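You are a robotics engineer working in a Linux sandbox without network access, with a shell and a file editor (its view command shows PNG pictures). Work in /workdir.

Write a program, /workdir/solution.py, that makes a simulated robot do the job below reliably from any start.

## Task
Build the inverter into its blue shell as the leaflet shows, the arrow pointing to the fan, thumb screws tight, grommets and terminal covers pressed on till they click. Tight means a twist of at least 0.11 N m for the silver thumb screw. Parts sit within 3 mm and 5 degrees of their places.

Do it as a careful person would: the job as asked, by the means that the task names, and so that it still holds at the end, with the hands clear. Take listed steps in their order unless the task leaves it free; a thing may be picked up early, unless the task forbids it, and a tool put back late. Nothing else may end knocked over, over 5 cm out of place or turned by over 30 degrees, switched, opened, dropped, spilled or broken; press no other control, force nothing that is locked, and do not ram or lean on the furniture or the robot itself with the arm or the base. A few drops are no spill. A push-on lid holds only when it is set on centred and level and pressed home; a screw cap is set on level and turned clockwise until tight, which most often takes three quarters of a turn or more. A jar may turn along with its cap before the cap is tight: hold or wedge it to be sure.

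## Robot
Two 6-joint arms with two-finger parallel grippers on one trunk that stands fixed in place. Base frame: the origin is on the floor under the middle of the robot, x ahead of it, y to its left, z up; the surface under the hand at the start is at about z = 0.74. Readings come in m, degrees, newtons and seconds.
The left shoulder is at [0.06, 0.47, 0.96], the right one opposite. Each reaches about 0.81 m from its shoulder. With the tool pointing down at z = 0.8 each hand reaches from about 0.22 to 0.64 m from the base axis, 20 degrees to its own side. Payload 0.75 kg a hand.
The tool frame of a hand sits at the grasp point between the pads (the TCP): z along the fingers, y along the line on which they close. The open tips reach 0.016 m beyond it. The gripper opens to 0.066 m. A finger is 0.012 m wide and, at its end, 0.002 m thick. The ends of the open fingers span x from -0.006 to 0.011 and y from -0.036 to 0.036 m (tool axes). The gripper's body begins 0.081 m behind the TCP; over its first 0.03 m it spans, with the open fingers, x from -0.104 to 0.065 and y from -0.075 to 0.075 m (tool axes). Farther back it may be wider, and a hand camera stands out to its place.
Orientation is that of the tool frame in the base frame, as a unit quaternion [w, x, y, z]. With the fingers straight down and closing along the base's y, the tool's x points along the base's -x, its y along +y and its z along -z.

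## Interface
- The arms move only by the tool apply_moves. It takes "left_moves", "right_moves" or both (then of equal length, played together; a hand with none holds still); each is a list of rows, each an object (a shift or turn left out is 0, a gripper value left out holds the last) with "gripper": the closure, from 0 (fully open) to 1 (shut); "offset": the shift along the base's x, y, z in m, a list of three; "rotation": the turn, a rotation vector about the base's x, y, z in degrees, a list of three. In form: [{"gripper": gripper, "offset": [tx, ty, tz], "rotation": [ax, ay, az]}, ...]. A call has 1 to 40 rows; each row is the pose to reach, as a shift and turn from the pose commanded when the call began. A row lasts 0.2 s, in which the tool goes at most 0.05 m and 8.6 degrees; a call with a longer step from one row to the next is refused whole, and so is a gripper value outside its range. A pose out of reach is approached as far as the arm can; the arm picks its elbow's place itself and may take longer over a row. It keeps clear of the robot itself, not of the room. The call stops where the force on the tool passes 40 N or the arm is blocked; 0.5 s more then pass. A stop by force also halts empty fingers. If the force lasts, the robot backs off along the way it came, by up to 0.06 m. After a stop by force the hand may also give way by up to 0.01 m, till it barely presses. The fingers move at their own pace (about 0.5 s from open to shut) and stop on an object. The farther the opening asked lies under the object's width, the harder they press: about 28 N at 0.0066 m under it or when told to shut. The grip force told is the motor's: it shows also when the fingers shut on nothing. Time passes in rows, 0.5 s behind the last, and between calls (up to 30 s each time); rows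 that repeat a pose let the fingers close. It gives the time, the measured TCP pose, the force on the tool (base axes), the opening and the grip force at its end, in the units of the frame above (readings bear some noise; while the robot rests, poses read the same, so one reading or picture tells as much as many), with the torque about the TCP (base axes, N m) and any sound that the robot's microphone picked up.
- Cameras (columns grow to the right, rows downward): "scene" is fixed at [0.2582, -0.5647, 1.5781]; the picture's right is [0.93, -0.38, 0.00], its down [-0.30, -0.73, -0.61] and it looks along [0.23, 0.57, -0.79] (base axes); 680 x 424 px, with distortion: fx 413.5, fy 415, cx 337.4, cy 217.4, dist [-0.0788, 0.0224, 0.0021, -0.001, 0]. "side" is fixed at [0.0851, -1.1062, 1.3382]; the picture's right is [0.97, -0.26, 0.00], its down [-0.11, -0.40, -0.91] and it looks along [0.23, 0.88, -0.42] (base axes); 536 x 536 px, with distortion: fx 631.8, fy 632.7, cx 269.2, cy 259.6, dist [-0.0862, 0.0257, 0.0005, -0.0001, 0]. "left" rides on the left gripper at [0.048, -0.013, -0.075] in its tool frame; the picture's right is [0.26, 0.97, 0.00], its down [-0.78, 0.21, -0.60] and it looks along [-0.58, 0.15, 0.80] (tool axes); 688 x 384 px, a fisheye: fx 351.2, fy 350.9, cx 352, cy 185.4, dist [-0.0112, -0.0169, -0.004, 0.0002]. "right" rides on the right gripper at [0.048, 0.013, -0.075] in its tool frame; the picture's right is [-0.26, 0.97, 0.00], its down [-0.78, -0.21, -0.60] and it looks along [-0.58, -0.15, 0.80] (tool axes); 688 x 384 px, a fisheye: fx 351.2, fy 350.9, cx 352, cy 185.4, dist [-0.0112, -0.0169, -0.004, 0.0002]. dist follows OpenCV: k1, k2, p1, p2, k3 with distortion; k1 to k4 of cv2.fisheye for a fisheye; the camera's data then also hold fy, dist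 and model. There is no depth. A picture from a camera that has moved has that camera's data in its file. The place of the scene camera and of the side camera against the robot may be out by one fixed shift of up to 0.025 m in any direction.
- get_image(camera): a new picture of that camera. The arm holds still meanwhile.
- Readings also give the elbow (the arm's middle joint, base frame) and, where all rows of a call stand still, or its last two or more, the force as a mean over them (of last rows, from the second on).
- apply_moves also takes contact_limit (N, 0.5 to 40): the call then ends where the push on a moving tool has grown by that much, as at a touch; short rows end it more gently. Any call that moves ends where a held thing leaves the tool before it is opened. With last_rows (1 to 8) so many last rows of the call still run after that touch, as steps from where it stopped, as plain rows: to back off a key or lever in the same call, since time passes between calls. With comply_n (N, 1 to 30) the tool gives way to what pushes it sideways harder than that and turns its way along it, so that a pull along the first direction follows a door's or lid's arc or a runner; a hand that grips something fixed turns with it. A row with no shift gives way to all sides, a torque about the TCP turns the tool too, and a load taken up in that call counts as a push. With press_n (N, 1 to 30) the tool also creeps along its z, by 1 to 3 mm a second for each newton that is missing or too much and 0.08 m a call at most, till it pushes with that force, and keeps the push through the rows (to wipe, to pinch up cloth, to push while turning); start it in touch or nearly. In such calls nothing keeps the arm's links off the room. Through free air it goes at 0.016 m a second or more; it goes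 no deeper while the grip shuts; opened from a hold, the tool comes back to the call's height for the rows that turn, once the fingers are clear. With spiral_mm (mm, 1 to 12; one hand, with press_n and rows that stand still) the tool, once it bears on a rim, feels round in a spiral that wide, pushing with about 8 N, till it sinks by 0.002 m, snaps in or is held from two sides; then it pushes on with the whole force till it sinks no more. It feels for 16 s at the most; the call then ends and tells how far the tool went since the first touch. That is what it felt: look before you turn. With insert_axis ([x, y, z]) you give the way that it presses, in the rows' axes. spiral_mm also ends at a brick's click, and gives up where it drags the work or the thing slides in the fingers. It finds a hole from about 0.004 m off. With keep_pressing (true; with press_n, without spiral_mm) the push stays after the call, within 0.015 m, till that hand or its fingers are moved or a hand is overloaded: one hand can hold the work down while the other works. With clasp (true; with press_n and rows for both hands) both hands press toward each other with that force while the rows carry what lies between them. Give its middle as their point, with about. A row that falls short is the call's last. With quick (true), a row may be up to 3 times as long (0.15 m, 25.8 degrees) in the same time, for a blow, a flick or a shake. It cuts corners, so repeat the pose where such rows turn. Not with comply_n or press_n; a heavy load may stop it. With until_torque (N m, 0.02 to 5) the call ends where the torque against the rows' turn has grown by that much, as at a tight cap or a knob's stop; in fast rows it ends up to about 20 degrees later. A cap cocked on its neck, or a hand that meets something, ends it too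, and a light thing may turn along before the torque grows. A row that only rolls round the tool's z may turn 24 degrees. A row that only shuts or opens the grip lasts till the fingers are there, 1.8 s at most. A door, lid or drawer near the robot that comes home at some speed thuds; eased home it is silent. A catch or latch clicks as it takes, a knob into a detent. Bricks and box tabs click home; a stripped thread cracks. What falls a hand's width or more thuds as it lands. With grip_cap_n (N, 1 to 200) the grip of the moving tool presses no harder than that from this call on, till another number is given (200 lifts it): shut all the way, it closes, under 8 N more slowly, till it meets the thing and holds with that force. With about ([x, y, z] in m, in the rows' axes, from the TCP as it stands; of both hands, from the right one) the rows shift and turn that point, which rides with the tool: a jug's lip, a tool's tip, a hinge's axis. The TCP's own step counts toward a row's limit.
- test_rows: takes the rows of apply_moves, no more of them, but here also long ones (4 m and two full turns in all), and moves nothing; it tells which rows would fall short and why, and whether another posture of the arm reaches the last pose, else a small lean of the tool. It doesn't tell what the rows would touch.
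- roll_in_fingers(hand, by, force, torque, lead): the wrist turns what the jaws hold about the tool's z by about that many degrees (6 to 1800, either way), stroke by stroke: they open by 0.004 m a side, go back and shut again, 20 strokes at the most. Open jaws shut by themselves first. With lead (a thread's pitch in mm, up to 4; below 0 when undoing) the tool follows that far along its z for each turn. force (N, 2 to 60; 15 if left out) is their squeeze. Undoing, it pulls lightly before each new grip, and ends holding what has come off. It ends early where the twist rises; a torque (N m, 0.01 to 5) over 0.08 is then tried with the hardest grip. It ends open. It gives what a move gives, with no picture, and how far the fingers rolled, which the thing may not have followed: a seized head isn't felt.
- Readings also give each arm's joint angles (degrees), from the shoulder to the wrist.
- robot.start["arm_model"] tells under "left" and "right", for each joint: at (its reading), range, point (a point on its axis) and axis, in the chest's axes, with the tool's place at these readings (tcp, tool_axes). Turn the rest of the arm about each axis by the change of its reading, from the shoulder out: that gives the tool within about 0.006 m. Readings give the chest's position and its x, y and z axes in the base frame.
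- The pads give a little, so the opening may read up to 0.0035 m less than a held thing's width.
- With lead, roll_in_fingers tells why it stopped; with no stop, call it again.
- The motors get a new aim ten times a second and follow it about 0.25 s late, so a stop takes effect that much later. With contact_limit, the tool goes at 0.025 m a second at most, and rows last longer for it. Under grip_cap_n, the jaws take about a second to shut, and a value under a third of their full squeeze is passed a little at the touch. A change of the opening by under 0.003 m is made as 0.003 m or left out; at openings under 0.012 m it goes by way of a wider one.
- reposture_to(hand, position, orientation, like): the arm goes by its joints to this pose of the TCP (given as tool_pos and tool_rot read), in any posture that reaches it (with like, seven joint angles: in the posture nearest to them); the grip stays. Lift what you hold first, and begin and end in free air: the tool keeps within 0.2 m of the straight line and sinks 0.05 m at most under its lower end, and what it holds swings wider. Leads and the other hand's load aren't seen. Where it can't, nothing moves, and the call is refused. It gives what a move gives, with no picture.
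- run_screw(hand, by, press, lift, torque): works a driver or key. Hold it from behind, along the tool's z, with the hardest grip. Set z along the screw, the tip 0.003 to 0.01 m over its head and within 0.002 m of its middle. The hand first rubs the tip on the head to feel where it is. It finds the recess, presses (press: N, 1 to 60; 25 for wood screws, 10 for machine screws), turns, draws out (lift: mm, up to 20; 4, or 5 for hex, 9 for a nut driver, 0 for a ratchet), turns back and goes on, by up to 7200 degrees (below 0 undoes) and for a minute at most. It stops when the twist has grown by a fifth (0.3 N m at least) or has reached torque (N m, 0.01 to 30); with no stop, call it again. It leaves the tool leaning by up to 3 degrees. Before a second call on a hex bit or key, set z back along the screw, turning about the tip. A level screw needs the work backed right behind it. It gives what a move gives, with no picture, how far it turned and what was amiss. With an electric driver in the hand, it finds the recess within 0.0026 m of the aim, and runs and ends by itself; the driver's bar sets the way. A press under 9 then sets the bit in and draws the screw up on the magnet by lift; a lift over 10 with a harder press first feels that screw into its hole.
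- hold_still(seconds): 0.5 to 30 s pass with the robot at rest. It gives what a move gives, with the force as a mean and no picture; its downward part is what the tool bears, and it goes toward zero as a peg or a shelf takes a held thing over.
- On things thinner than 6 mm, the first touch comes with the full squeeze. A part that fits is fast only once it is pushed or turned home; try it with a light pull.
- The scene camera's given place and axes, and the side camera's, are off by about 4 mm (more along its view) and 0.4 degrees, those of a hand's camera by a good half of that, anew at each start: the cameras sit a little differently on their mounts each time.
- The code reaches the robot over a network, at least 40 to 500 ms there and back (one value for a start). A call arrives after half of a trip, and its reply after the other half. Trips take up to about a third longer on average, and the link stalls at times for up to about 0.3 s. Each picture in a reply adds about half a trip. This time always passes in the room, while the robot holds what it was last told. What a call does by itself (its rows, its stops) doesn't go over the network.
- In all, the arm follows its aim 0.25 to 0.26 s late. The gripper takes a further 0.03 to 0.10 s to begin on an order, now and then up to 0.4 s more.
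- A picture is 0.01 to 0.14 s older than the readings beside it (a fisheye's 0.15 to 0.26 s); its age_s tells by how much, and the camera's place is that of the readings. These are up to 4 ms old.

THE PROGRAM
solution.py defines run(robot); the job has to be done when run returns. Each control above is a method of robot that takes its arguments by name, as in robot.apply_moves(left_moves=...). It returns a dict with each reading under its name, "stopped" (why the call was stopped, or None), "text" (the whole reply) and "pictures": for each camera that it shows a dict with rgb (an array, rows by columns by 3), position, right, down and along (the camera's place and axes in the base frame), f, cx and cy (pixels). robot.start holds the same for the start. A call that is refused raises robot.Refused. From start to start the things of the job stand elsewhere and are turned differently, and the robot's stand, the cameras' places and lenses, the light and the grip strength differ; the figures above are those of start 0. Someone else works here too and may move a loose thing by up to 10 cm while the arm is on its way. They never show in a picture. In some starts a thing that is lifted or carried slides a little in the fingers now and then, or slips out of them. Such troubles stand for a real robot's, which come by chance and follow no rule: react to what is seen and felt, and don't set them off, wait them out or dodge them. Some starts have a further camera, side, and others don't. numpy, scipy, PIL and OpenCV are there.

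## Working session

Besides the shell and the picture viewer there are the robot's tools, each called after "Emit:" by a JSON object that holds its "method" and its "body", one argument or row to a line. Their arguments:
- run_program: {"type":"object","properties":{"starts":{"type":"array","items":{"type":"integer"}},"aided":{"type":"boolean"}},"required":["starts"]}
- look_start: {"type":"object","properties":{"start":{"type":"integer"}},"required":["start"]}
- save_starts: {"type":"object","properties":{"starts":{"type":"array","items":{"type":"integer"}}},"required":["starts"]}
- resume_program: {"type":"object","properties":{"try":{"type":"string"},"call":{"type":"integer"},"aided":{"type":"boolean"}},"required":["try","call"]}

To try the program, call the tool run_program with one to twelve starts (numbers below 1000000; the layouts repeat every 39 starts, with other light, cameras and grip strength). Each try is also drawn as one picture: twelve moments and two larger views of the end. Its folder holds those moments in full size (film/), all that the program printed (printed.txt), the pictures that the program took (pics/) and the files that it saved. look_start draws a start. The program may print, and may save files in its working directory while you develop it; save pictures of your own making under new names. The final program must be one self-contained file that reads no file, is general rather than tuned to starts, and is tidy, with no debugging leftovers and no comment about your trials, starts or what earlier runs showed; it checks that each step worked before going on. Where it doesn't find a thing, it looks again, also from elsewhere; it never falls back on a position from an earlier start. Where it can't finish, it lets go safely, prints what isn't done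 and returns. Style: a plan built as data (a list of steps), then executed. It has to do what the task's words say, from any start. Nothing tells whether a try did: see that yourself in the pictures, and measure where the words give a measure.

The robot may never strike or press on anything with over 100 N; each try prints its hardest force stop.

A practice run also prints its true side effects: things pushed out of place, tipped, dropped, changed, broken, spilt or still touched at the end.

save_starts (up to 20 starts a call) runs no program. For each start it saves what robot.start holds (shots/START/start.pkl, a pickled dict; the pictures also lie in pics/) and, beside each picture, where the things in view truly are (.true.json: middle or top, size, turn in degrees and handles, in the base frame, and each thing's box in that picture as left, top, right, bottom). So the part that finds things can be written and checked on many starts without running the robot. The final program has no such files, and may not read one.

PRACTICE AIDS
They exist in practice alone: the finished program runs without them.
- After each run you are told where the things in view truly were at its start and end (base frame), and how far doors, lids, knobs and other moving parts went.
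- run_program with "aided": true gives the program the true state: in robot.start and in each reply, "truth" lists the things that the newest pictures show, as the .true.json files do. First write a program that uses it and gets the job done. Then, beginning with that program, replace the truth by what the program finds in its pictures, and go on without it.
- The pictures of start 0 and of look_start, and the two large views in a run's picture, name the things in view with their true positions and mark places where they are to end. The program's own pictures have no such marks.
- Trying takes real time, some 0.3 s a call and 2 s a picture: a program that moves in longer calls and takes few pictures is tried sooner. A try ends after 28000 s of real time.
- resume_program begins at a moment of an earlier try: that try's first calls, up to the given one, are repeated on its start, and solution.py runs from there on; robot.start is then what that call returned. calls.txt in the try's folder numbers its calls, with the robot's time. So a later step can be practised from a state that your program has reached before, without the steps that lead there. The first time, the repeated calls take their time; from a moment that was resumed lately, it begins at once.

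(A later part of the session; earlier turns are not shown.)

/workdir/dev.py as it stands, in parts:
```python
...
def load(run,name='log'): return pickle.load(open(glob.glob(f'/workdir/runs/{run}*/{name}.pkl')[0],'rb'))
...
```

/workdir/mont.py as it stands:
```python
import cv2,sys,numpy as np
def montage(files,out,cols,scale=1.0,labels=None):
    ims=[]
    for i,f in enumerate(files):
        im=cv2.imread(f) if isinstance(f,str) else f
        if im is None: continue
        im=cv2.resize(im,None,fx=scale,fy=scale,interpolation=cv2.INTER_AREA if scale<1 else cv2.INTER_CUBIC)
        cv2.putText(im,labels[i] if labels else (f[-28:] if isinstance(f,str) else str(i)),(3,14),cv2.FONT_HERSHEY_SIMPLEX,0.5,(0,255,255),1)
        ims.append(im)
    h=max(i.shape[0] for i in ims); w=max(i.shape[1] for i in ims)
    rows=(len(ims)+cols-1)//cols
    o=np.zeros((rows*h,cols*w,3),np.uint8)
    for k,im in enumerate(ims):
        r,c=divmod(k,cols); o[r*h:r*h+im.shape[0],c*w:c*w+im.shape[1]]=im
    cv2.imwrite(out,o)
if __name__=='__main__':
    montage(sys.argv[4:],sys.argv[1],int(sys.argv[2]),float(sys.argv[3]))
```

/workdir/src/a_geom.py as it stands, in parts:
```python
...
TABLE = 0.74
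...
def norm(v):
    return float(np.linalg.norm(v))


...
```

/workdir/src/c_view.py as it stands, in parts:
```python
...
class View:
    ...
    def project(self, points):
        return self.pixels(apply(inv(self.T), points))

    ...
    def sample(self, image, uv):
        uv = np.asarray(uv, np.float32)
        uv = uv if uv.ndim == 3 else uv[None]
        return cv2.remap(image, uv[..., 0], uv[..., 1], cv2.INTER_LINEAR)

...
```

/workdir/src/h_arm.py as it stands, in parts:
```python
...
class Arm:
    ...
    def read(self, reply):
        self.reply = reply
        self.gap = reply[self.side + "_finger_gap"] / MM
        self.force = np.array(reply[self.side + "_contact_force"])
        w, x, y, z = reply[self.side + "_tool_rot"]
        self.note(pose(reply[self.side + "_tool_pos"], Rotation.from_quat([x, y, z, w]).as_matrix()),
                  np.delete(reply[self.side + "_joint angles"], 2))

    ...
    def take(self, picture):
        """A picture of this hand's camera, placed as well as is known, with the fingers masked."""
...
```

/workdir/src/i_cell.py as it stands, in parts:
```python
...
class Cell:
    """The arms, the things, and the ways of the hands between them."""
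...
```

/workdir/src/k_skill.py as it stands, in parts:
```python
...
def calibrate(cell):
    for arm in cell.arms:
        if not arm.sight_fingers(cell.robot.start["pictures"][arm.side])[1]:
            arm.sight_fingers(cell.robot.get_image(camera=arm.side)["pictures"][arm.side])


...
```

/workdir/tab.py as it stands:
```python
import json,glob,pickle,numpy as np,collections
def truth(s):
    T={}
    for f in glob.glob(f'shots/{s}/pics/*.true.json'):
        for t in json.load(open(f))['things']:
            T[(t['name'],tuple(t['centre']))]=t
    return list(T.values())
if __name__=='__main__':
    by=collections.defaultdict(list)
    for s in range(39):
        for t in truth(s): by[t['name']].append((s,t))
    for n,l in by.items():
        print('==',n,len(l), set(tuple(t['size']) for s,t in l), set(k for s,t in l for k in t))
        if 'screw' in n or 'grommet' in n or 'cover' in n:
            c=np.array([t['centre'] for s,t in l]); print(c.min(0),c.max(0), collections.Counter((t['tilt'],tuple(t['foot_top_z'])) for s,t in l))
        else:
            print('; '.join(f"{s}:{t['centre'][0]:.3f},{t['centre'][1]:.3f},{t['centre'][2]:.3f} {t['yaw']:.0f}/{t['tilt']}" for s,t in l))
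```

Emit:
{"method": "run_program", "body": {
  "starts": [0,1,4,7,10,14,16,17,19,29,30,37],
  "aided": true
}}

```text
start 0: the program ran to its end; ended at 75 s after 40 calls; force stops 0; side effects: none; picture: runs/027_start0/film.png
truly, at the start (base frame, m): blue lower shell middle [0.477, 0.053, 0.769], turned -45.0 degrees; pale green insulating liner middle [0.475, 0.295, 0.758], turned -90.0 degrees; tested circuit board middle [0.352, 0.29, 0.764], turned 5.0 degrees; pink thermal pad middle [0.56, 0.295, 0.758], turned -90.0 degrees; blue finned upper shell middle [0.344, -0.252, 0.761], turned -90.0 degrees; black fan end middle [0.52, -0.199, 0.771], turned 180.0 degrees; black outlet end middle [0.52, -0.27, 0.77], turned 0.0 degrees; black rubber grommet middle [0.395, 0.423, 0.749], turned 57.0 degrees; silver thumb screw middle [0.439, -0.211, 0.747], turned -124.0 degrees; black rubber grommet middle [0.27, -0.141, 0.749], turned 172.0 degrees; silver thumb screw middle [0.264, -0.187, 0.747], turned -174.0 degrees; black rubber grommet middle [0.273, 0.22, 0.749], turned 153.0 degrees; silver thumb screw middle [0.673, -0.188, 0.747], turned 66.0 degrees; black rubber grommet middle [0.309, 0.071, 0.754], turned 85.0 degrees; silver thumb screw middle [0.598, -0.126, 0.747], turned 60.0 degrees; black terminal cover middle [0.645, -0.267, 0.749], turned -41.0 degrees
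truly, at the end (base frame, m): blue lower shell middle [0.477, 0.053, 0.769], turned -45.0 degrees; pale green insulating liner middle [0.475, 0.295, 0.758], turned -90.0 degrees; tested circuit board middle [0.352, 0.29, 0.764], turned 5.0 degrees; pink thermal pad middle [0.56, 0.295, 0.758], turned -90.0 degrees; blue finned upper shell middle [0.344, -0.252, 0.761], turned -90.0 degrees; black fan end middle [0.52, -0.199, 0.771], turned 180.0 degrees; black outlet end middle [0.52, -0.27, 0.77], turned 0.0 degrees; black rubber grommet middle [0.395, 0.423, 0.749], turned 57.0 degrees; silver thumb screw middle [0.439, -0.211, 0.747], turned -124.0 degrees; black rubber grommet middle [0.27, -0.141, 0.749], turned 172.0 degrees; silver thumb screw middle [0.264, -0.187, 0.747], turned -174.0 degrees; black rubber grommet middle [0.273, 0.22, 0.749], turned 153.0 degrees; silver thumb screw middle [0.673, -0.188, 0.747], turned 66.0 degrees; black rubber grommet middle [0.309, 0.071, 0.754], turned 85.0 degrees; silver thumb screw middle [0.598, -0.126, 0.747], turned 60.0 degrees; black terminal cover middle [0.645, -0.267, 0.749], turned -41.0 degrees

start 1: the program ran to its end; ended at 83 s after 40 calls; force stops 0; side effects: none; picture: runs/027_start1/film.png
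truly, at the start (base frame, m): blue lower shell middle [0.457, 0.06, 0.769], turned -118.0 degrees; pale green insulating liner middle [0.425, 0.345, 0.758], turned -90.0 degrees; tested circuit board middle [0.269, 0.406, 0.764], turned 167.0 degrees; pink thermal pad middle [0.496, 0.344, 0.752], turned -93.0 degrees; blue finned upper shell middle [0.351, -0.376, 0.761], turned -24.0 degrees; black fan end middle [0.47, -0.149, 0.771], turned 180.0 degrees; black outlet end middle [0.47, -0.22, 0.77], turned 0.0 degrees; black rubber grommet middle [0.588, 0.224, 0.749], turned 79.0 degrees; silver thumb screw middle [0.275, 0.265, 0.747], turned 48.0 degrees; black rubber grommet middle [0.31, -0.007, 0.749], turned -132.0 degrees; silver thumb screw middle [0.294, -0.258, 0.747], turned 25.0 degrees; black rubber grommet middle [0.292, -0.186, 0.749], turned -103.0 degrees; silver thumb screw middle [0.31, -0.118, 0.747], turned 16.0 degrees; black rubber grommet middle [0.301, 0.037, 0.749], turned 69.0 degrees; silver thumb screw middle [0.318, 0.244, 0.747], turned -14.0 degrees; black terminal cover middle [0.359, -0.129, 0.749], turned 55.0 degrees
truly, at the end (base frame, m): blue lower shell middle [0.457, 0.06, 0.769], turned -118.0 degrees; pale green insulating liner middle [0.425, 0.345, 0.758], turned -90.0 degrees; tested circuit board middle [0.269, 0.406, 0.764], turned 167.0 degrees; pink thermal pad middle [0.496, 0.344, 0.752], turned -93.0 degrees; blue finned upper shell middle [0.351, -0.376, 0.761], turned -24.0 degrees; black fan end middle [0.47, -0.149, 0.771], turned 180.0 degrees; black outlet end middle [0.47, -0.22, 0.77], turned 0.0 degrees; black rubber grommet middle [0.588, 0.224, 0.749], turned 79.0 degrees; silver thumb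 screw middle [0.275, 0.265, 0.747], turned 48.0 degrees; black rubber grommet middle [0.31, -0.007, 0.749], turned -132.0 degrees; silver thumb screw middle [0.294, -0.258, 0.747], turned 25.0 degrees; black rubber grommet middle [0.292, -0.186, 0.749], turned -103.0 degrees; silver thumb screw middle [0.31, -0.118, 0.747], turned 16.0 degrees; black rubber grommet middle [0.301, 0.037, 0.749], turned 69.0 degrees; silver thumb screw middle [0.318, 0.244, 0.747], turned -14.0 degrees; black terminal cover middle [0.359, -0.129, 0.749], turned 55.0 degrees

start 4: the program ran to its end; ended at 62 s after 40 calls; force stops 0; side effects: none; picture: runs/027_start4/film.png
truly, at the start (base frame, m): blue lower shell middle [0.51, 0.12, 0.769], turned -90.0 degrees; pale green insulating liner middle [0.525, 0.395, 0.758], turned -90.0 degrees; tested circuit board middle [0.426, 0.392, 0.764], turned -1.0 degrees; pink thermal pad middle [0.61, 0.395, 0.758], turned -90.0 degrees; blue finned upper shell middle [0.482, -0.355, 0.761], turned 5.0 degrees; black fan end middle [0.57, -0.099, 0.771], turned 180.0 degrees; black outlet end middle [0.57, -0.17, 0.77], turned 0.0 degrees; black rubber grommet middle [0.628, 0.119, 0.749], turned 99.0 degrees; silver thumb screw middle [0.605, -0.032, 0.747], turned 167.0 degrees; black rubber grommet middle [0.433, -0.04, 0.749], turned 23.0 degrees; silver thumb screw middle [0.39, -0.029, 0.747], turned 164.0 degrees; black rubber grommet middle [0.343, 0.307, 0.749], turned -74.0 degrees; silver thumb screw middle [0.538, -0.032, 0.747], turned 67.0 degrees; black rubber grommet middle [0.315, 0.23, 0.749], turned 157.0 degrees; silver thumb screw middle [0.63, 0.267, 0.747], turned -169.0 degrees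; black terminal cover middle [0.44, -0.082, 0.749], turned -19.0 degrees
truly, at the end (base frame, m): blue lower shell middle [0.51, 0.12, 0.769], turned -90.0 degrees; pale green insulating liner middle [0.525, 0.395, 0.758], turned -90.0 degrees; tested circuit board middle [0.426, 0.392, 0.764], turned -1.0 degrees; pink thermal pad middle [0.61, 0.395, 0.758], turned -90.0 degrees; blue finned upper shell middle [0.482, -0.355, 0.761], turned 5.0 degrees; black fan end middle [0.57, -0.099, 0.771], turned 180.0 degrees; black outlet end middle [0.57, -0.17, 0.77], turned 0.0 degrees; black rubber grommet middle [0.628, 0.119, 0.749], turned 99.0 degrees; silver thumb screw middle [0.605, -0.032, 0.747], turned 167.0 degrees; black rubber grommet middle [0.433, -0.04, 0.749], turned 23.0 degrees; silver thumb screw middle [0.39, -0.029, 0.747], turned 164.0 degrees; black rubber grommet middle [0.343, 0.307, 0.749], turned -74.0 degrees; silver thumb screw middle [0.538, -0.032, 0.747], turned 67.0 degrees; black rubber grommet middle [0.315, 0.23, 0.749], turned 157.0 degrees; silver thumb screw middle [0.63, 0.267, 0.747], turned -169.0 degrees; black terminal cover middle [0.44, -0.082, 0.749], turned -19.0 degrees

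start 7: the program ran to its end; ended at 66 s after 40 calls; force stops 0; side effects: none; picture: runs/027_start7/film.png
truly, at the start (base frame, m): blue lower shell middle [0.456, -0.053, 0.769], turned -83.0 degrees; pale green insulating liner middle [0.425, 0.245, 0.758], turned -90.0 degrees; tested circuit board middle [0.293, 0.294, 0.764], turned 2.0 degrees; pink thermal pad middle [0.532, 0.248, 0.744], turned -91.0 degrees; blue finned upper shell middle [0.304, -0.389, 0.761], turned 107.0 degrees; black fan end middle [0.47, -0.248, 0.771], turned -180.0 degrees; black outlet end middle [0.47, -0.32, 0.77], turned 0.0 degrees; black rubber grommet middle [0.22, 0.19, 0.749], turned -162.0 degrees; silver thumb screw middle [0.259, 0.145, 0.747], turned -16.0 degrees; black rubber grommet middle [0.317, -0.08, 0.749], turned 16.0 degrees; silver thumb screw middle [0.389, 0.1, 0.747], turned 158.0 degrees; black rubber grommet middle [0.238, -0.039, 0.749], turned -23.0 degrees; silver thumb screw middle [0.389, -0.235, 0.747], turned -43.0 degrees; black rubber grommet middle [0.203, 0.047, 0.749], turned 111.0 degrees; silver thumb screw middle [0.229, -0.202, 0.747], turned -112.0 degrees; black terminal cover middle [0.644, -0.22, 0.749], turned 87.0 degrees
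truly, at the end (base frame, m): blue lower shell middle [0.456, -0.053, 0.769], turned -83.0 degrees; pale green insulating liner middle [0.425, 0.245, 0.758], turned -90.0 degrees; tested circuit board middle [0.293, 0.294, 0.764], turned 2.0 degrees; pink thermal pad middle [0.532, 0.248, 0.744], turned -91.0 degrees; blue finned upper shell middle [0.304, -0.389, 0.761], turned 107.0 degrees; black fan end middle [0.47, -0.248, 0.771], turned -180.0 degrees; black outlet end middle [0.47, -0.32, 0.77], turned 0.0 degrees; black rubber grommet middle [0.22, 0.19, 0.749], turned -162.0 degrees; silver thumb screw middle [0.259, 0.145, 0.747], turned -16.0 degrees; black rubber grommet middle [0.317, -0.08, 0.749], turned 16.0 degrees; silver thumb screw middle [0.389, 0.1, 0.747], turned 158.0 degrees; black rubber grommet middle [0.238, -0.039, 0.749], turned -23.0 degrees; silver thumb screw middle [0.389, -0.235, 0.747], turned -43.0 degrees; black rubber grommet middle [0.203, 0.047, 0.749], turned 111.0 degrees; silver thumb screw middle [0.229, -0.202, 0.747], turned -112.0 degrees; black terminal cover middle [0.644, -0.22, 0.749], turned 87.0 degrees

start 10: the program ran to its end; ended at 69 s after 40 calls; force stops 0; side effects: none; picture: runs/027_start10/film.png
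truly, at the start (base frame, m): blue lower shell middle [0.599, 0.058, 0.769], turned -174.0 degrees; pale green insulating liner middle [0.575, 0.295, 0.758], turned -90.0 degrees; tested circuit board middle [0.423, 0.337, 0.764], turned 1.0 degrees; pink thermal pad middle [0.66, 0.295, 0.758], turned -90.0 degrees; blue finned upper shell middle [0.539, -0.449, 0.761], turned -87.0 degrees; black fan end middle [0.62, -0.199, 0.771], turned 180.0 degrees; black outlet end middle [0.62, -0.27, 0.77], turned 0.0 degrees; black rubber grommet middle [0.541, -0.086, 0.749], turned 125.0 degrees; silver thumb screw middle [0.352, 0.004, 0.747], turned -10.0 degrees; black rubber grommet middle [0.366, 0.081, 0.749], turned 27.0 degrees; silver thumb screw middle [0.478, 0.215, 0.747], turned 113.0 degrees; black rubber grommet middle [0.504, -0.196, 0.749], turned -16.0 degrees; silver thumb screw middle [0.379, -0.31, 0.747], turned 56.0 degrees; black rubber grommet middle [0.548, -0.153, 0.749], turned -60.0 degrees; silver thumb screw middle [0.486, -0.133, 0.747], turned 104.0 degrees; black terminal cover middle [0.702, -0.291, 0.749], turned -77.0 degrees
truly, at the end (base frame, m): blue lower shell middle [0.599, 0.058, 0.769], turned -174.0 degrees; pale green insulating liner middle [0.575, 0.295, 0.758], turned -90.0 degrees; tested circuit board middle [0.423, 0.337, 0.764], turned 1.0 degrees; pink thermal pad middle [0.66, 0.295, 0.758], turned -90.0 degrees; blue finned upper shell middle [0.539, -0.449, 0.761], turned -87.0 degrees; black fan end middle [0.62, -0.199, 0.771], turned 180.0 degrees; black outlet end middle [0.62, -0.27, 0.77], turned 0.0 degrees; black rubber grommet middle [0.541, -0.086, 0.749], turned 125.0 degrees; silver thumb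 screw middle [0.352, 0.004, 0.747], turned -10.0 degrees; black rubber grommet middle [0.366, 0.081, 0.749], turned 27.0 degrees; silver thumb screw middle [0.478, 0.215, 0.747], turned 113.0 degrees; black rubber grommet middle [0.504, -0.196, 0.749], turned -16.0 degrees; silver thumb screw middle [0.379, -0.31, 0.747], turned 56.0 degrees; black rubber grommet middle [0.548, -0.153, 0.749], turned -60.0 degrees; silver thumb screw middle [0.486, -0.133, 0.747], turned 104.0 degrees; black terminal cover middle [0.702, -0.291, 0.749], turned -77.0 degrees

start 14: the program ran to its end; ended at 74 s after 40 calls; force stops 0; side effects: none; picture: runs/027_start14/film.png
truly, at the start (base frame, m): blue lower shell middle [0.488, -0.052, 0.769], turned -85.0 degrees; pale green insulating liner middle [0.475, 0.245, 0.758], turned -90.0 degrees; tested circuit board middle [0.337, 0.293, 0.764], turned -153.0 degrees; pink thermal pad middle [0.572, 0.245, 0.753], turned -91.0 degrees; blue finned upper shell middle [0.387, -0.463, 0.761], turned -1.0 degrees; black fan end middle [0.52, -0.249, 0.771], turned 180.0 degrees; black outlet end middle [0.52, -0.32, 0.77], turned 0.0 degrees; black rubber grommet middle [0.336, 0.019, 0.749], turned -108.0 degrees; silver thumb screw middle [0.379, -0.07, 0.747], turned -101.0 degrees; black rubber grommet middle [0.54, 0.119, 0.749], turned -104.0 degrees; silver thumb screw middle [0.631, -0.214, 0.747], turned -42.0 degrees; black rubber grommet middle [0.37, -0.034, 0.749], turned -92.0 degrees; silver thumb screw middle [0.267, -0.174, 0.747], turned 129.0 degrees; black rubber grommet middle [0.43, -0.227, 0.749], turned 25.0 degrees; silver thumb screw middle [0.617, 0.018, 0.747], turned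 -64.0 degrees; black terminal cover middle [0.385, -0.324, 0.749], turned -108.0 degrees
truly, at the end (base frame, m): blue lower shell middle [0.488, -0.052, 0.769], turned -85.0 degrees; pale green insulating liner middle [0.475, 0.245, 0.758], turned -90.0 degrees; tested circuit board middle [0.337, 0.293, 0.764], turned -153.0 degrees; pink thermal pad middle [0.572, 0.245, 0.753], turned -91.0 degrees; blue finned upper shell middle [0.387, -0.463, 0.761], turned -1.0 degrees; black fan end middle [0.52, -0.249, 0.771], turned 180.0 degrees; black outlet end middle [0.52, -0.32, 0.77], turned 0.0 degrees; black rubber grommet middle [0.336, 0.019, 0.749], turned -108.0 degrees; silver thumb screw middle [0.379, -0.07, 0.747], turned -101.0 degrees; black rubber grommet middle [0.54, 0.119, 0.749], turned -104.0 degrees; silver thumb screw middle [0.631, -0.214, 0.747], turned -42.0 degrees; black rubber grommet middle [0.37, -0.034, 0.749], turned -92.0 degrees; silver thumb screw middle [0.267, -0.174, 0.747], turned 129.0 degrees; black rubber grommet middle [0.43, -0.227, 0.749], turned 25.0 degrees; silver thumb screw middle [0.617, 0.018, 0.747], turned -64.0 degrees; black terminal cover middle [0.385, -0.324, 0.749], turned -108.0 degrees

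start 16: the program ran to its end; ended at 68 s after 40 calls; force stops 0; side effects: none; picture: runs/027_start16/film.png
truly, at the start (base frame, m): blue lower shell middle [0.41, -0.03, 0.769], turned -90.0 degrees; pale green insulating liner middle [0.425, 0.245, 0.758], turned -90.0 degrees; tested circuit board middle [0.275, 0.313, 0.764], turned -38.0 degrees; pink thermal pad middle [0.5, 0.247, 0.753], turned -90.0 degrees; blue finned upper shell middle [0.274, -0.387, 0.761], turned -72.0 degrees; black fan end middle [0.47, -0.248, 0.771], turned -180.0 degrees; black outlet end middle [0.47, -0.32, 0.77], turned 0.0 degrees; black rubber grommet middle [0.529, -0.078, 0.749], turned 137.0 degrees; silver thumb screw middle [0.51, -0.157, 0.747], turned -133.0 degrees; black rubber grommet middle [0.525, 0.09, 0.749], turned 57.0 degrees; silver thumb screw middle [0.568, -0.032, 0.747], turned -25.0 degrees; black rubber grommet middle [0.287, 0.136, 0.749], turned 109.0 degrees; silver thumb screw middle [0.349, -0.196, 0.747], turned 41.0 degrees; black rubber grommet middle [0.198, -0.155, 0.749], turned 80.0 degrees; silver thumb screw middle [0.299, 0.188, 0.747], turned -32.0 degrees; black terminal cover middle [0.384, -0.238, 0.749], turned 132.0 degrees
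truly, at the end (base frame, m): blue lower shell middle [0.41, -0.03, 0.769], turned -90.0 degrees; pale green insulating liner middle [0.425, 0.245, 0.758], turned -90.0 degrees; tested circuit board middle [0.275, 0.313, 0.764], turned -38.0 degrees; pink thermal pad middle [0.5, 0.247, 0.753], turned -90.0 degrees; blue finned upper shell middle [0.274, -0.387, 0.761], turned -72.0 degrees; black fan end middle [0.47, -0.248, 0.771], turned -180.0 degrees; black outlet end middle [0.47, -0.32, 0.77], turned 0.0 degrees; black rubber grommet middle [0.529, -0.078, 0.749], turned 137.0 degrees; silver thumb screw middle [0.51, -0.157, 0.747], turned -133.0 degrees; black rubber grommet middle [0.525, 0.09, 0.749], turned 57.0 degrees; silver thumb screw middle [0.568, -0.032, 0.747], turned -25.0 degrees; black rubber grommet middle [0.287, 0.136, 0.749], turned 109.0 degrees; silver thumb screw middle [0.349, -0.196, 0.747], turned 41.0 degrees; black rubber grommet middle [0.198, -0.155, 0.749], turned 80.0 degrees; silver thumb screw middle [0.299, 0.188, 0.747], turned -32.0 degrees; black terminal cover middle [0.384, -0.238, 0.749], turned 132.0 degrees

start 17: the program ran to its end; ended at 65 s after 40 calls; force stops 0; side effects: none; picture: runs/027_start17/film.png
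truly, at the start (base frame, m): blue lower shell middle [0.595, 0.055, 0.769], turned 119.0 degrees; pale green insulating liner middle [0.575, 0.295, 0.758], turned -90.0 degrees; tested circuit board middle [0.423, 0.301, 0.764], turned 82.0 degrees; pink thermal pad middle [0.665, 0.295, 0.758], turned -95.0 degrees; blue finned upper shell middle [0.43, -0.304, 0.761], turned -81.0 degrees; black fan end middle [0.62, -0.199, 0.771], turned 180.0 degrees; black outlet end middle [0.62, -0.27, 0.77], turned 0.0 degrees; black rubber grommet middle [0.439, -0.103, 0.747], turned -92.0 degrees; silver thumb screw middle [0.441, 0.036, 0.747], turned -123.0 degrees; black rubber grommet middle [0.434, -0.043, 0.747], turned 62.0 degrees; silver thumb screw middle [0.383, -0.019, 0.747], turned 151.0 degrees; black rubber grommet middle [0.537, -0.271, 0.749], turned -15.0 degrees; silver thumb screw middle [0.498, -0.107, 0.747], turned 176.0 degrees; black rubber grommet middle [0.374, 0.094, 0.749], turned -154.0 degrees; silver thumb screw middle [0.71, -0.232, 0.747], turned 108.0 degrees; black terminal cover middle [0.685, -0.409, 0.749], turned 29.0 degrees
truly, at the end (base frame, m): blue lower shell middle [0.595, 0.055, 0.769], turned 119.0 degrees; pale green insulating liner middle [0.575, 0.295, 0.758], turned -90.0 degrees; tested circuit board middle [0.423, 0.301, 0.764], turned 82.0 degrees; pink thermal pad middle [0.665, 0.295, 0.758], turned -95.0 degrees; blue finned upper shell middle [0.43, -0.304, 0.761], turned -81.0 degrees; black fan end middle [0.62, -0.199, 0.771], turned 180.0 degrees; black outlet end middle [0.62, -0.27, 0.77], turned 0.0 degrees; black rubber grommet middle [0.439, -0.103, 0.747], turned -92.0 degrees; silver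 thumb screw middle [0.441, 0.036, 0.747], turned -123.0 degrees; black rubber grommet middle [0.434, -0.043, 0.747], turned 62.0 degrees; silver thumb screw middle [0.383, -0.019, 0.747], turned 151.0 degrees; black rubber grommet middle [0.537, -0.271, 0.749], turned -15.0 degrees; silver thumb screw middle [0.498, -0.107, 0.747], turned 176.0 degrees; black rubber grommet middle [0.374, 0.094, 0.749], turned -154.0 degrees; silver thumb screw middle [0.71, -0.232, 0.747], turned 108.0 degrees; black terminal cover middle [0.685, -0.409, 0.749], turned 29.0 degrees

start 19: the program ran to its end; ended at 72 s after 40 calls; force stops 0; side effects: none; picture: runs/027_start19/film.png
truly, at the start (base frame, m): blue lower shell middle [0.4, 0.122, 0.769], turned 87.0 degrees; pale green insulating liner middle [0.425, 0.395, 0.758], turned -90.0 degrees; tested circuit board middle [0.26, 0.408, 0.764], turned 3.0 degrees; pink thermal pad middle [0.495, 0.398, 0.751], turned -86.0 degrees; blue finned upper shell middle [0.24, -0.248, 0.761], turned 88.0 degrees; black fan end middle [0.47, -0.099, 0.771], turned 180.0 degrees; black outlet end middle [0.47, -0.17, 0.77], turned 0.0 degrees; black rubber grommet middle [0.215, -0.082, 0.749], turned -18.0 degrees; silver thumb screw middle [0.594, 0.294, 0.747], turned 104.0 degrees; black rubber grommet middle [0.55, 0.188, 0.749], turned -64.0 degrees; silver thumb screw middle [0.255, -0.098, 0.747], turned -140.0 degrees; black rubber grommet middle [0.538, 0.098, 0.749], turned 66.0 degrees; silver thumb screw middle [0.331, -0.061, 0.747], turned 9.0 degrees; black rubber grommet middle [0.359, 0.29, 0.749], turned -107.0 degrees; silver thumb screw middle [0.291, 0.025, 0.747], turned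 -123.0 degrees; black terminal cover middle [0.417, -0.284, 0.749], turned -12.0 degrees
truly, at the end (base frame, m): blue lower shell middle [0.4, 0.122, 0.769], turned 87.0 degrees; pale green insulating liner middle [0.425, 0.395, 0.758], turned -90.0 degrees; tested circuit board middle [0.26, 0.408, 0.764], turned 3.0 degrees; pink thermal pad middle [0.495, 0.398, 0.751], turned -86.0 degrees; blue finned upper shell middle [0.24, -0.248, 0.761], turned 88.0 degrees; black fan end middle [0.47, -0.099, 0.771], turned 180.0 degrees; black outlet end middle [0.47, -0.17, 0.77], turned 0.0 degrees; black rubber grommet middle [0.215, -0.082, 0.749], turned -18.0 degrees; silver thumb screw middle [0.594, 0.294, 0.747], turned 104.0 degrees; black rubber grommet middle [0.55, 0.188, 0.749], turned -64.0 degrees; silver thumb screw middle [0.255, -0.098, 0.747], turned -140.0 degrees; black rubber grommet middle [0.538, 0.098, 0.749], turned 66.0 degrees; silver thumb screw middle [0.331, -0.061, 0.747], turned 9.0 degrees; black rubber grommet middle [0.359, 0.29, 0.749], turned -107.0 degrees; silver thumb screw middle [0.291, 0.025, 0.747], turned -123.0 degrees; black terminal cover middle [0.417, -0.284, 0.749], turned -12.0 degrees

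start 29: the program ran to its end; ended at 74 s after 40 calls; force stops 0; side effects: none; picture: runs/027_start29/film.png
truly, at the start (base frame, m): blue lower shell middle [0.513, 0.099, 0.769], turned 171.0 degrees; pale green insulating liner middle [0.525, 0.395, 0.758], turned -90.0 degrees; tested circuit board middle [0.412, 0.441, 0.764], turned 4.0 degrees; pink thermal pad middle [0.62, 0.395, 0.753], turned -90.0 degrees; blue finned upper shell middle [0.404, -0.159, 0.761], turned -87.0 degrees; black fan end middle [0.57, -0.099, 0.771], turned 180.0 degrees; black outlet end middle [0.57, -0.17, 0.77], turned 0.0 degrees; black rubber grommet middle [0.322, 0.416, 0.749], turned -144.0 degrees; silver thumb screw middle [0.523, 0.259, 0.747], turned 179.0 degrees; black rubber grommet middle [0.366, 0.296, 0.749], turned -121.0 degrees; silver thumb screw middle [0.446, 0.249, 0.747], turned -107.0 degrees; black rubber grommet middle [0.324, 0.184, 0.749], turned 60.0 degrees; silver thumb screw middle [0.408, 0.214, 0.747], turned -174.0 degrees; black rubber grommet middle [0.59, 0.292, 0.749], turned 157.0 degrees; silver thumb screw middle [0.491, -0.168, 0.747], turned 46.0 degrees; black terminal cover middle [0.352, -0.338, 0.749], turned 84.0 degrees
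truly, at the end (base frame, m): blue lower shell middle [0.513, 0.099, 0.769], turned 171.0 degrees; pale green insulating liner middle [0.525, 0.395, 0.758], turned -90.0 degrees; tested circuit board middle [0.412, 0.441, 0.764], turned 4.0 degrees; pink thermal pad middle [0.62, 0.395, 0.753], turned -90.0 degrees; blue finned upper shell middle [0.404, -0.159, 0.761], turned -87.0 degrees; black fan end middle [0.57, -0.099, 0.771], turned 180.0 degrees; black outlet end middle [0.57, -0.17, 0.77], turned 0.0 degrees; black rubber grommet middle [0.322, 0.416, 0.749], turned -144.0 degrees; silver thumb screw middle [0.523, 0.259, 0.747], turned 179.0 degrees; black rubber grommet middle [0.366, 0.296, 0.749], turned -121.0 degrees; silver thumb screw middle [0.446, 0.249, 0.747], turned -107.0 degrees; black rubber grommet middle [0.324, 0.184, 0.749], turned 60.0 degrees; silver thumb screw middle [0.408, 0.214, 0.747], turned -174.0 degrees; black rubber grommet middle [0.59, 0.292, 0.749], turned 157.0 degrees; silver thumb screw middle [0.491, -0.168, 0.747], turned 46.0 degrees; black terminal cover middle [0.352, -0.338, 0.749], turned 84.0 degrees

start 30: the program ran to its end; ended at 64 s after 40 calls; force stops 0; side effects: none; picture: runs/027_start30/film.png
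truly, at the start (base frame, m): blue lower shell middle [0.452, -0.087, 0.769], turned 91.0 degrees; pale green insulating liner middle [0.475, 0.195, 0.758], turned -90.0 degrees; tested circuit board middle [0.331, 0.156, 0.764], turned 66.0 degrees; pink thermal pad middle [0.56, 0.195, 0.758], turned -90.0 degrees; blue finned upper shell middle [0.341, -0.415, 0.761], turned -74.0 degrees; black fan end middle [0.52, -0.298, 0.771], turned -180.0 degrees; black outlet end middle [0.52, -0.37, 0.77], turned 0.0 degrees; black rubber grommet middle [0.675, 0.091, 0.749], turned 155.0 degrees; silver thumb screw middle [0.563, 0.041, 0.747], turned 147.0 degrees; black rubber grommet middle [0.627, -0.097, 0.749], turned 101.0 degrees; silver thumb screw middle [0.278, -0.034, 0.747], turned 120.0 degrees; black rubber grommet middle [0.376, -0.256, 0.749], turned 21.0 degrees; silver thumb screw middle [0.46, 0.079, 0.747], turned 65.0 degrees; black rubber grommet middle [0.277, -0.24, 0.749], turned -5.0 degrees; silver thumb screw middle [0.558, -0.449, 0.747], turned -99.0 degrees; black terminal cover middle [0.263, -0.165, 0.749], turned -128.0 degrees
truly, at the end (base frame, m): blue lower shell middle [0.452, -0.087, 0.769], turned 91.0 degrees; pale green insulating liner middle [0.475, 0.195, 0.758], turned -90.0 degrees; tested circuit board middle [0.331, 0.156, 0.764], turned 66.0 degrees; pink thermal pad middle [0.56, 0.195, 0.758], turned -90.0 degrees; blue finned upper shell middle [0.341, -0.415, 0.761], turned -74.0 degrees; black fan end middle [0.52, -0.298, 0.771], turned -180.0 degrees; black outlet end middle [0.52, -0.37, 0.77], turned 0.0 degrees; black rubber grommet middle [0.675, 0.091, 0.749], turned 155.0 degrees; silver thumb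 screw middle [0.563, 0.041, 0.747], turned 147.0 degrees; black rubber grommet middle [0.627, -0.097, 0.749], turned 101.0 degrees; silver thumb screw middle [0.278, -0.034, 0.747], turned 120.0 degrees; black rubber grommet middle [0.376, -0.256, 0.749], turned 21.0 degrees; silver thumb screw middle [0.46, 0.079, 0.747], turned 65.0 degrees; black rubber grommet middle [0.277, -0.24, 0.749], turned -5.0 degrees; silver thumb screw middle [0.558, -0.449, 0.747], turned -99.0 degrees; black terminal cover middle [0.263, -0.165, 0.749], turned -128.0 degrees

start 37: the program ran to its end; ended at 68 s after 40 calls; force stops 0; side effects: none; picture: runs/027_start37/film.png
truly, at the start (base frame, m): blue lower shell middle [0.543, 0.157, 0.769], turned 74.0 degrees; pale green insulating liner middle [0.525, 0.445, 0.758], turned -90.0 degrees; tested circuit board middle [0.412, 0.499, 0.764], turned -1.0 degrees; pink thermal pad middle [0.637, 0.444, 0.743], turned -88.0 degrees; blue finned upper shell middle [0.368, -0.205, 0.761], turned 106.0 degrees; black fan end middle [0.57, -0.049, 0.771], turned 180.0 degrees; black outlet end middle [0.57, -0.12, 0.77], turned 0.0 degrees; black rubber grommet middle [0.628, 0.321, 0.749], turned 78.0 degrees; silver thumb screw middle [0.349, -0.009, 0.747], turned -57.0 degrees; black rubber grommet middle [0.421, 0.324, 0.749], turned -76.0 degrees; silver thumb screw middle [0.402, 0.362, 0.747], turned 25.0 degrees; black rubber grommet middle [0.557, 0.329, 0.749], turned 129.0 degrees; silver thumb screw middle [0.478, -0.179, 0.747], turned -35.0 degrees; black rubber grommet middle [0.47, 0.328, 0.749], turned -159.0 degrees; silver thumb screw middle [0.339, 0.246, 0.747], turned 68.0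 degrees; black terminal cover middle [0.562, -0.242, 0.749], turned 117.0 degrees
truly, at the end (base frame, m): blue lower shell middle [0.543, 0.157, 0.769], turned 74.0 degrees; pale green insulating liner middle [0.525, 0.445, 0.758], turned -90.0 degrees; tested circuit board middle [0.412, 0.499, 0.764], turned -1.0 degrees; pink thermal pad middle [0.637, 0.444, 0.743], turned -88.0 degrees; blue finned upper shell middle [0.368, -0.205, 0.761], turned 106.0 degrees; black fan end middle [0.57, -0.049, 0.771], turned 180.0 degrees; black outlet end middle [0.57, -0.12, 0.77], turned 0.0 degrees; black rubber grommet middle [0.628, 0.321, 0.749], turned 78.0 degrees; silver thumb screw middle [0.349, -0.009, 0.747], turned -57.0 degrees; black rubber grommet middle [0.421, 0.324, 0.749], turned -76.0 degrees; silver thumb screw middle [0.402, 0.362, 0.747], turned 25.0 degrees; black rubber grommet middle [0.557, 0.329, 0.749], turned 129.0 degrees; silver thumb screw middle [0.478, -0.179, 0.747], turned -35.0 degrees; black rubber grommet middle [0.47, 0.328, 0.749], turned -159.0 degrees; silver thumb screw middle [0.339, 0.246, 0.747], turned 68.0 degrees; black terminal cover middle [0.562, -0.242, 0.749], turned 117.0 degrees
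```

```bash
cd /workdir && python - <<'EOF'
from tab import *
for s in range(39):
    for t in truth(s):
        if ('grommet' in t['name'] and (t['tilt']>2 or abs(t['centre'][2]-.749)>.0005)) or ('cover' in t['name'] and t['tilt']>2) or ('screw' in t['name'] and (abs(t['tilt']-90)>3 or abs(t['centre'][2]-.747)>.0005)): print(s,t['name'],t['centre'],t['yaw'],t['tilt'],t['foot_top_z'])
EOF
cat >> dev.py <<'EOF'
def survey_log(s,run='027'):
    d=pickle.load(open(f'/workdir/runs/{run}_start{s}/log.pkl','rb'))
    for l in d['log']: l['pic']=dict(l['pic'],rgb=cv2.imdecode(l['pic']['rgb'],1))
    for k,p in d['start']['pictures'].items(): p['rgb']=cv2.imdecode(p['rgb'],1)
    return d
EOF
python - <<'EOF'
from dev import *
d=survey_log(17)
montage([l['pic']['rgb'][:,:,::-1].copy() for l in d['log'][1:]],'v/a.png',3,.75)
EOF
```

```text
0 black rubber grommet [0.309, 0.071, 0.754] 85.0 0 [0.746, 0.763]
17 black rubber grommet [0.439, -0.103, 0.747] -92.0 90 [0.738, 0.756]
17 black rubber grommet [0.434, -0.043, 0.747] 62.0 62 [0.733, 0.76]
```

View /workdir/v/a.png

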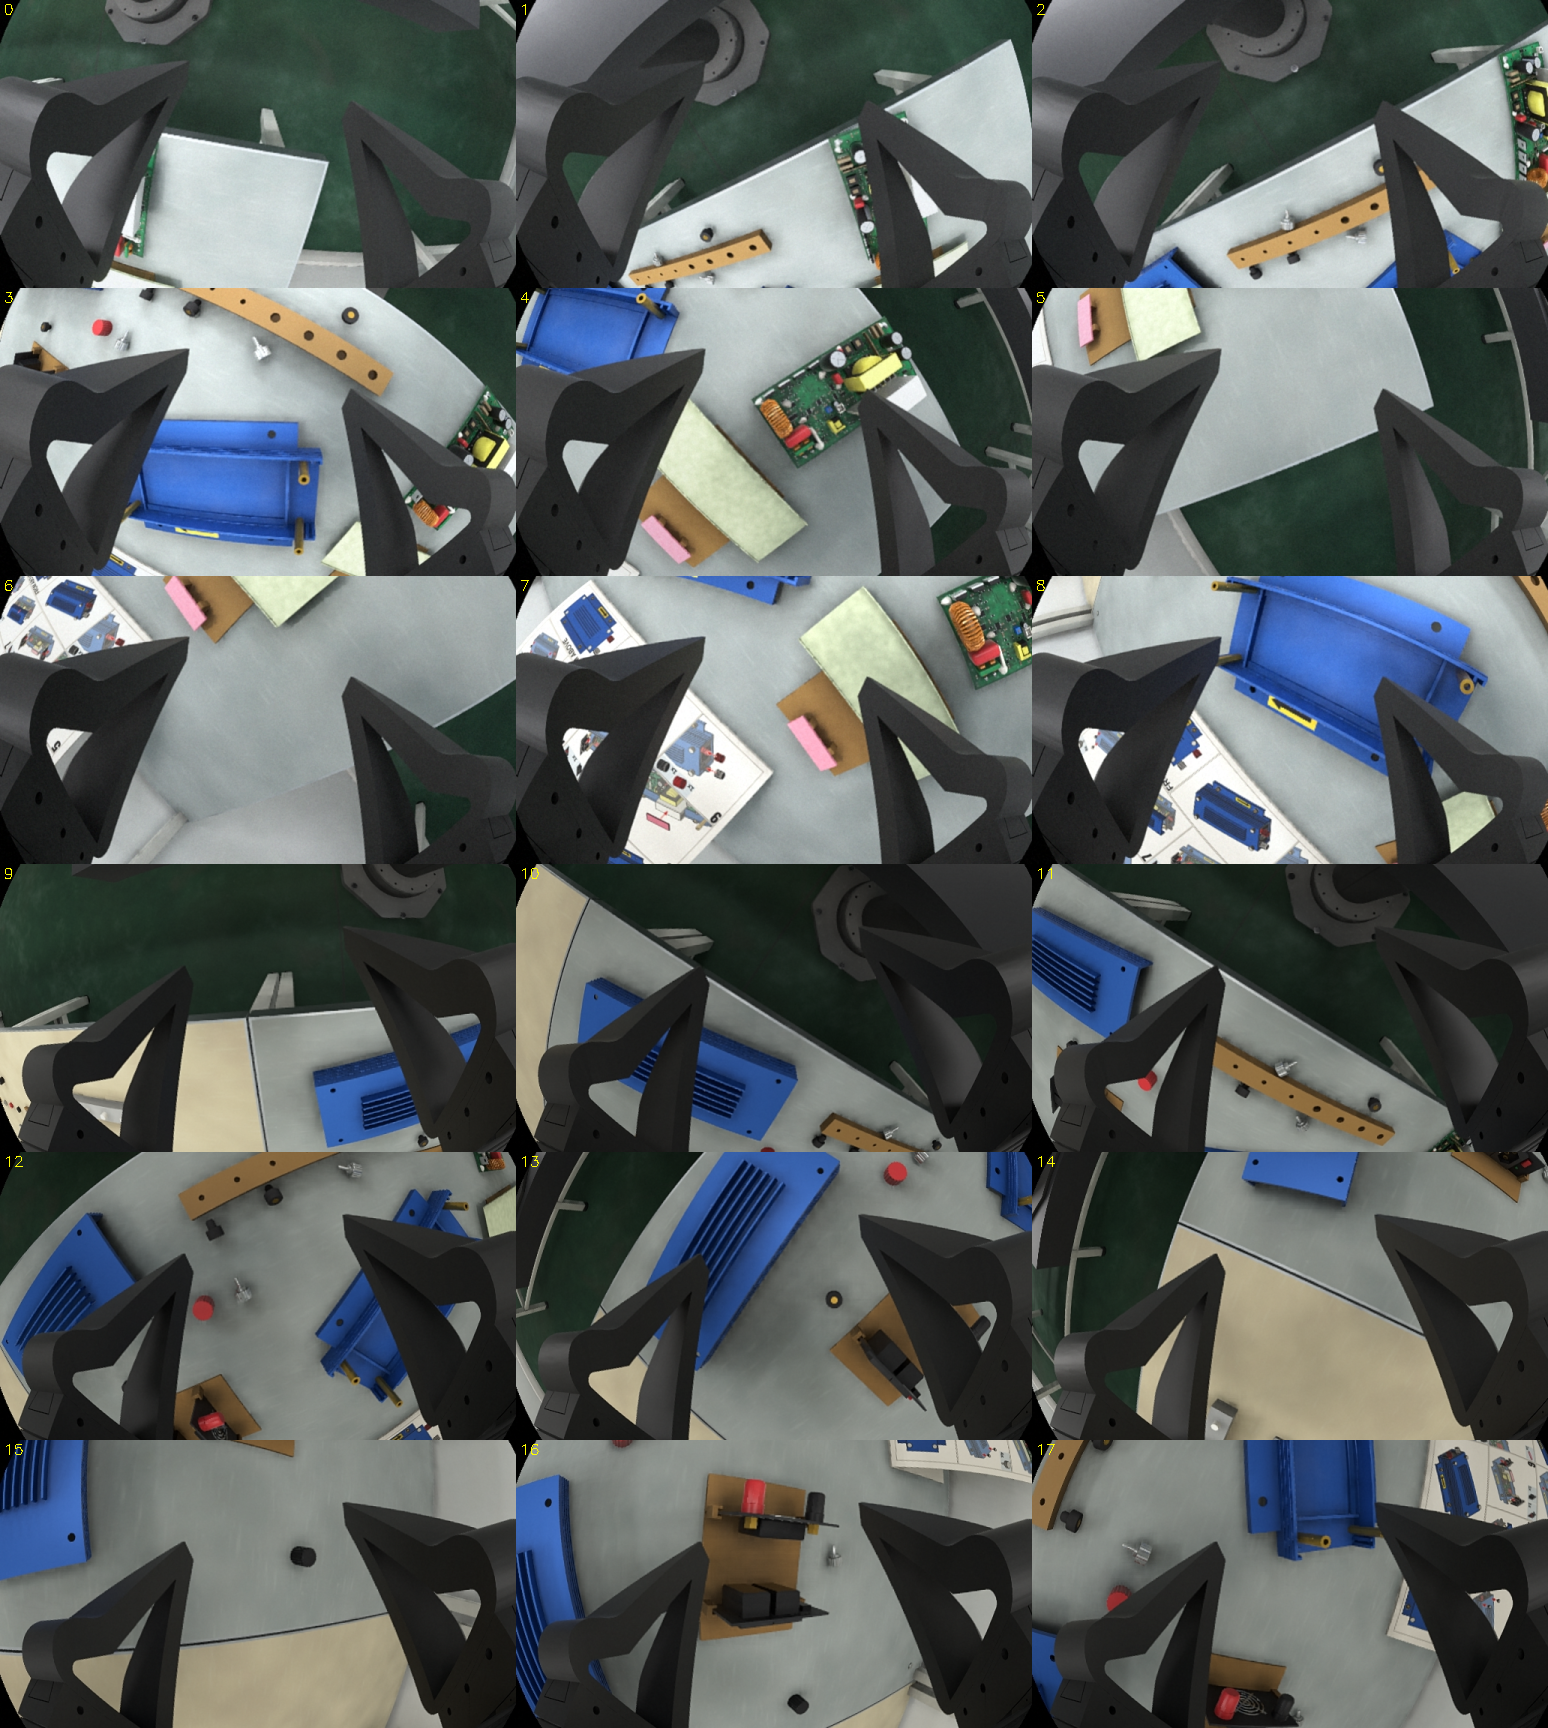

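```bash
cd /workdir && cat >> dev.py <<'EOF'
def replay(s,run='027'):
    d=survey_log(s,run)
    class R: start=d['start']
    cell=Cell(R); calibrate(cell); shots=[]
    for l in d['log'][1:]:
        a=cell.arms[l['side']=='right']; a.read(l['reply']); v=a.take(l['pic']); v.arm,v.reply=a,l['reply']; shots.append(v)
    tr={(t['name'],tuple(t['centre'])):t for l in d['log'] for t in l['truth']}
    return cell,shots,list(tr.values())
EOF
cat > t3.py <<'EOF'
from dev import *
ims=[]
for s in (17,7,37,30):
    cell,V,tr=replay(s)
    xs,ys=np.meshgrid(np.arange(.86,.12,-.002),np.arange(.66,-.66,-.002),indexing='ij')
    P=np.stack([xs,ys,xs*0+TABLE+.005],-1); acc=0; W=1e-9; best=np.zeros(xs.shape); im=np.zeros(xs.shape+(3,)); cnt=0
    for v in V:
        uv=v.project(P); d=np.linalg.norm(P-v.T[:3,3],axis=-1); w=v.sample(v.clear,uv)*((v.T[2,3]-TABLE)/d)**4
        c=v.sample(v.colour,uv); im[w>best]=c[w>best]; best=np.maximum(best,w); cnt=cnt+(w>.2)
    im=np.clip(im[:,:,::-1]*150,0,255).astype(np.uint8); im[cnt==0]//=3; ims.append(im)
montage(ims,'v/a.png',2,1.2)
EOF
python t3.py
```

```text
(no output)
```

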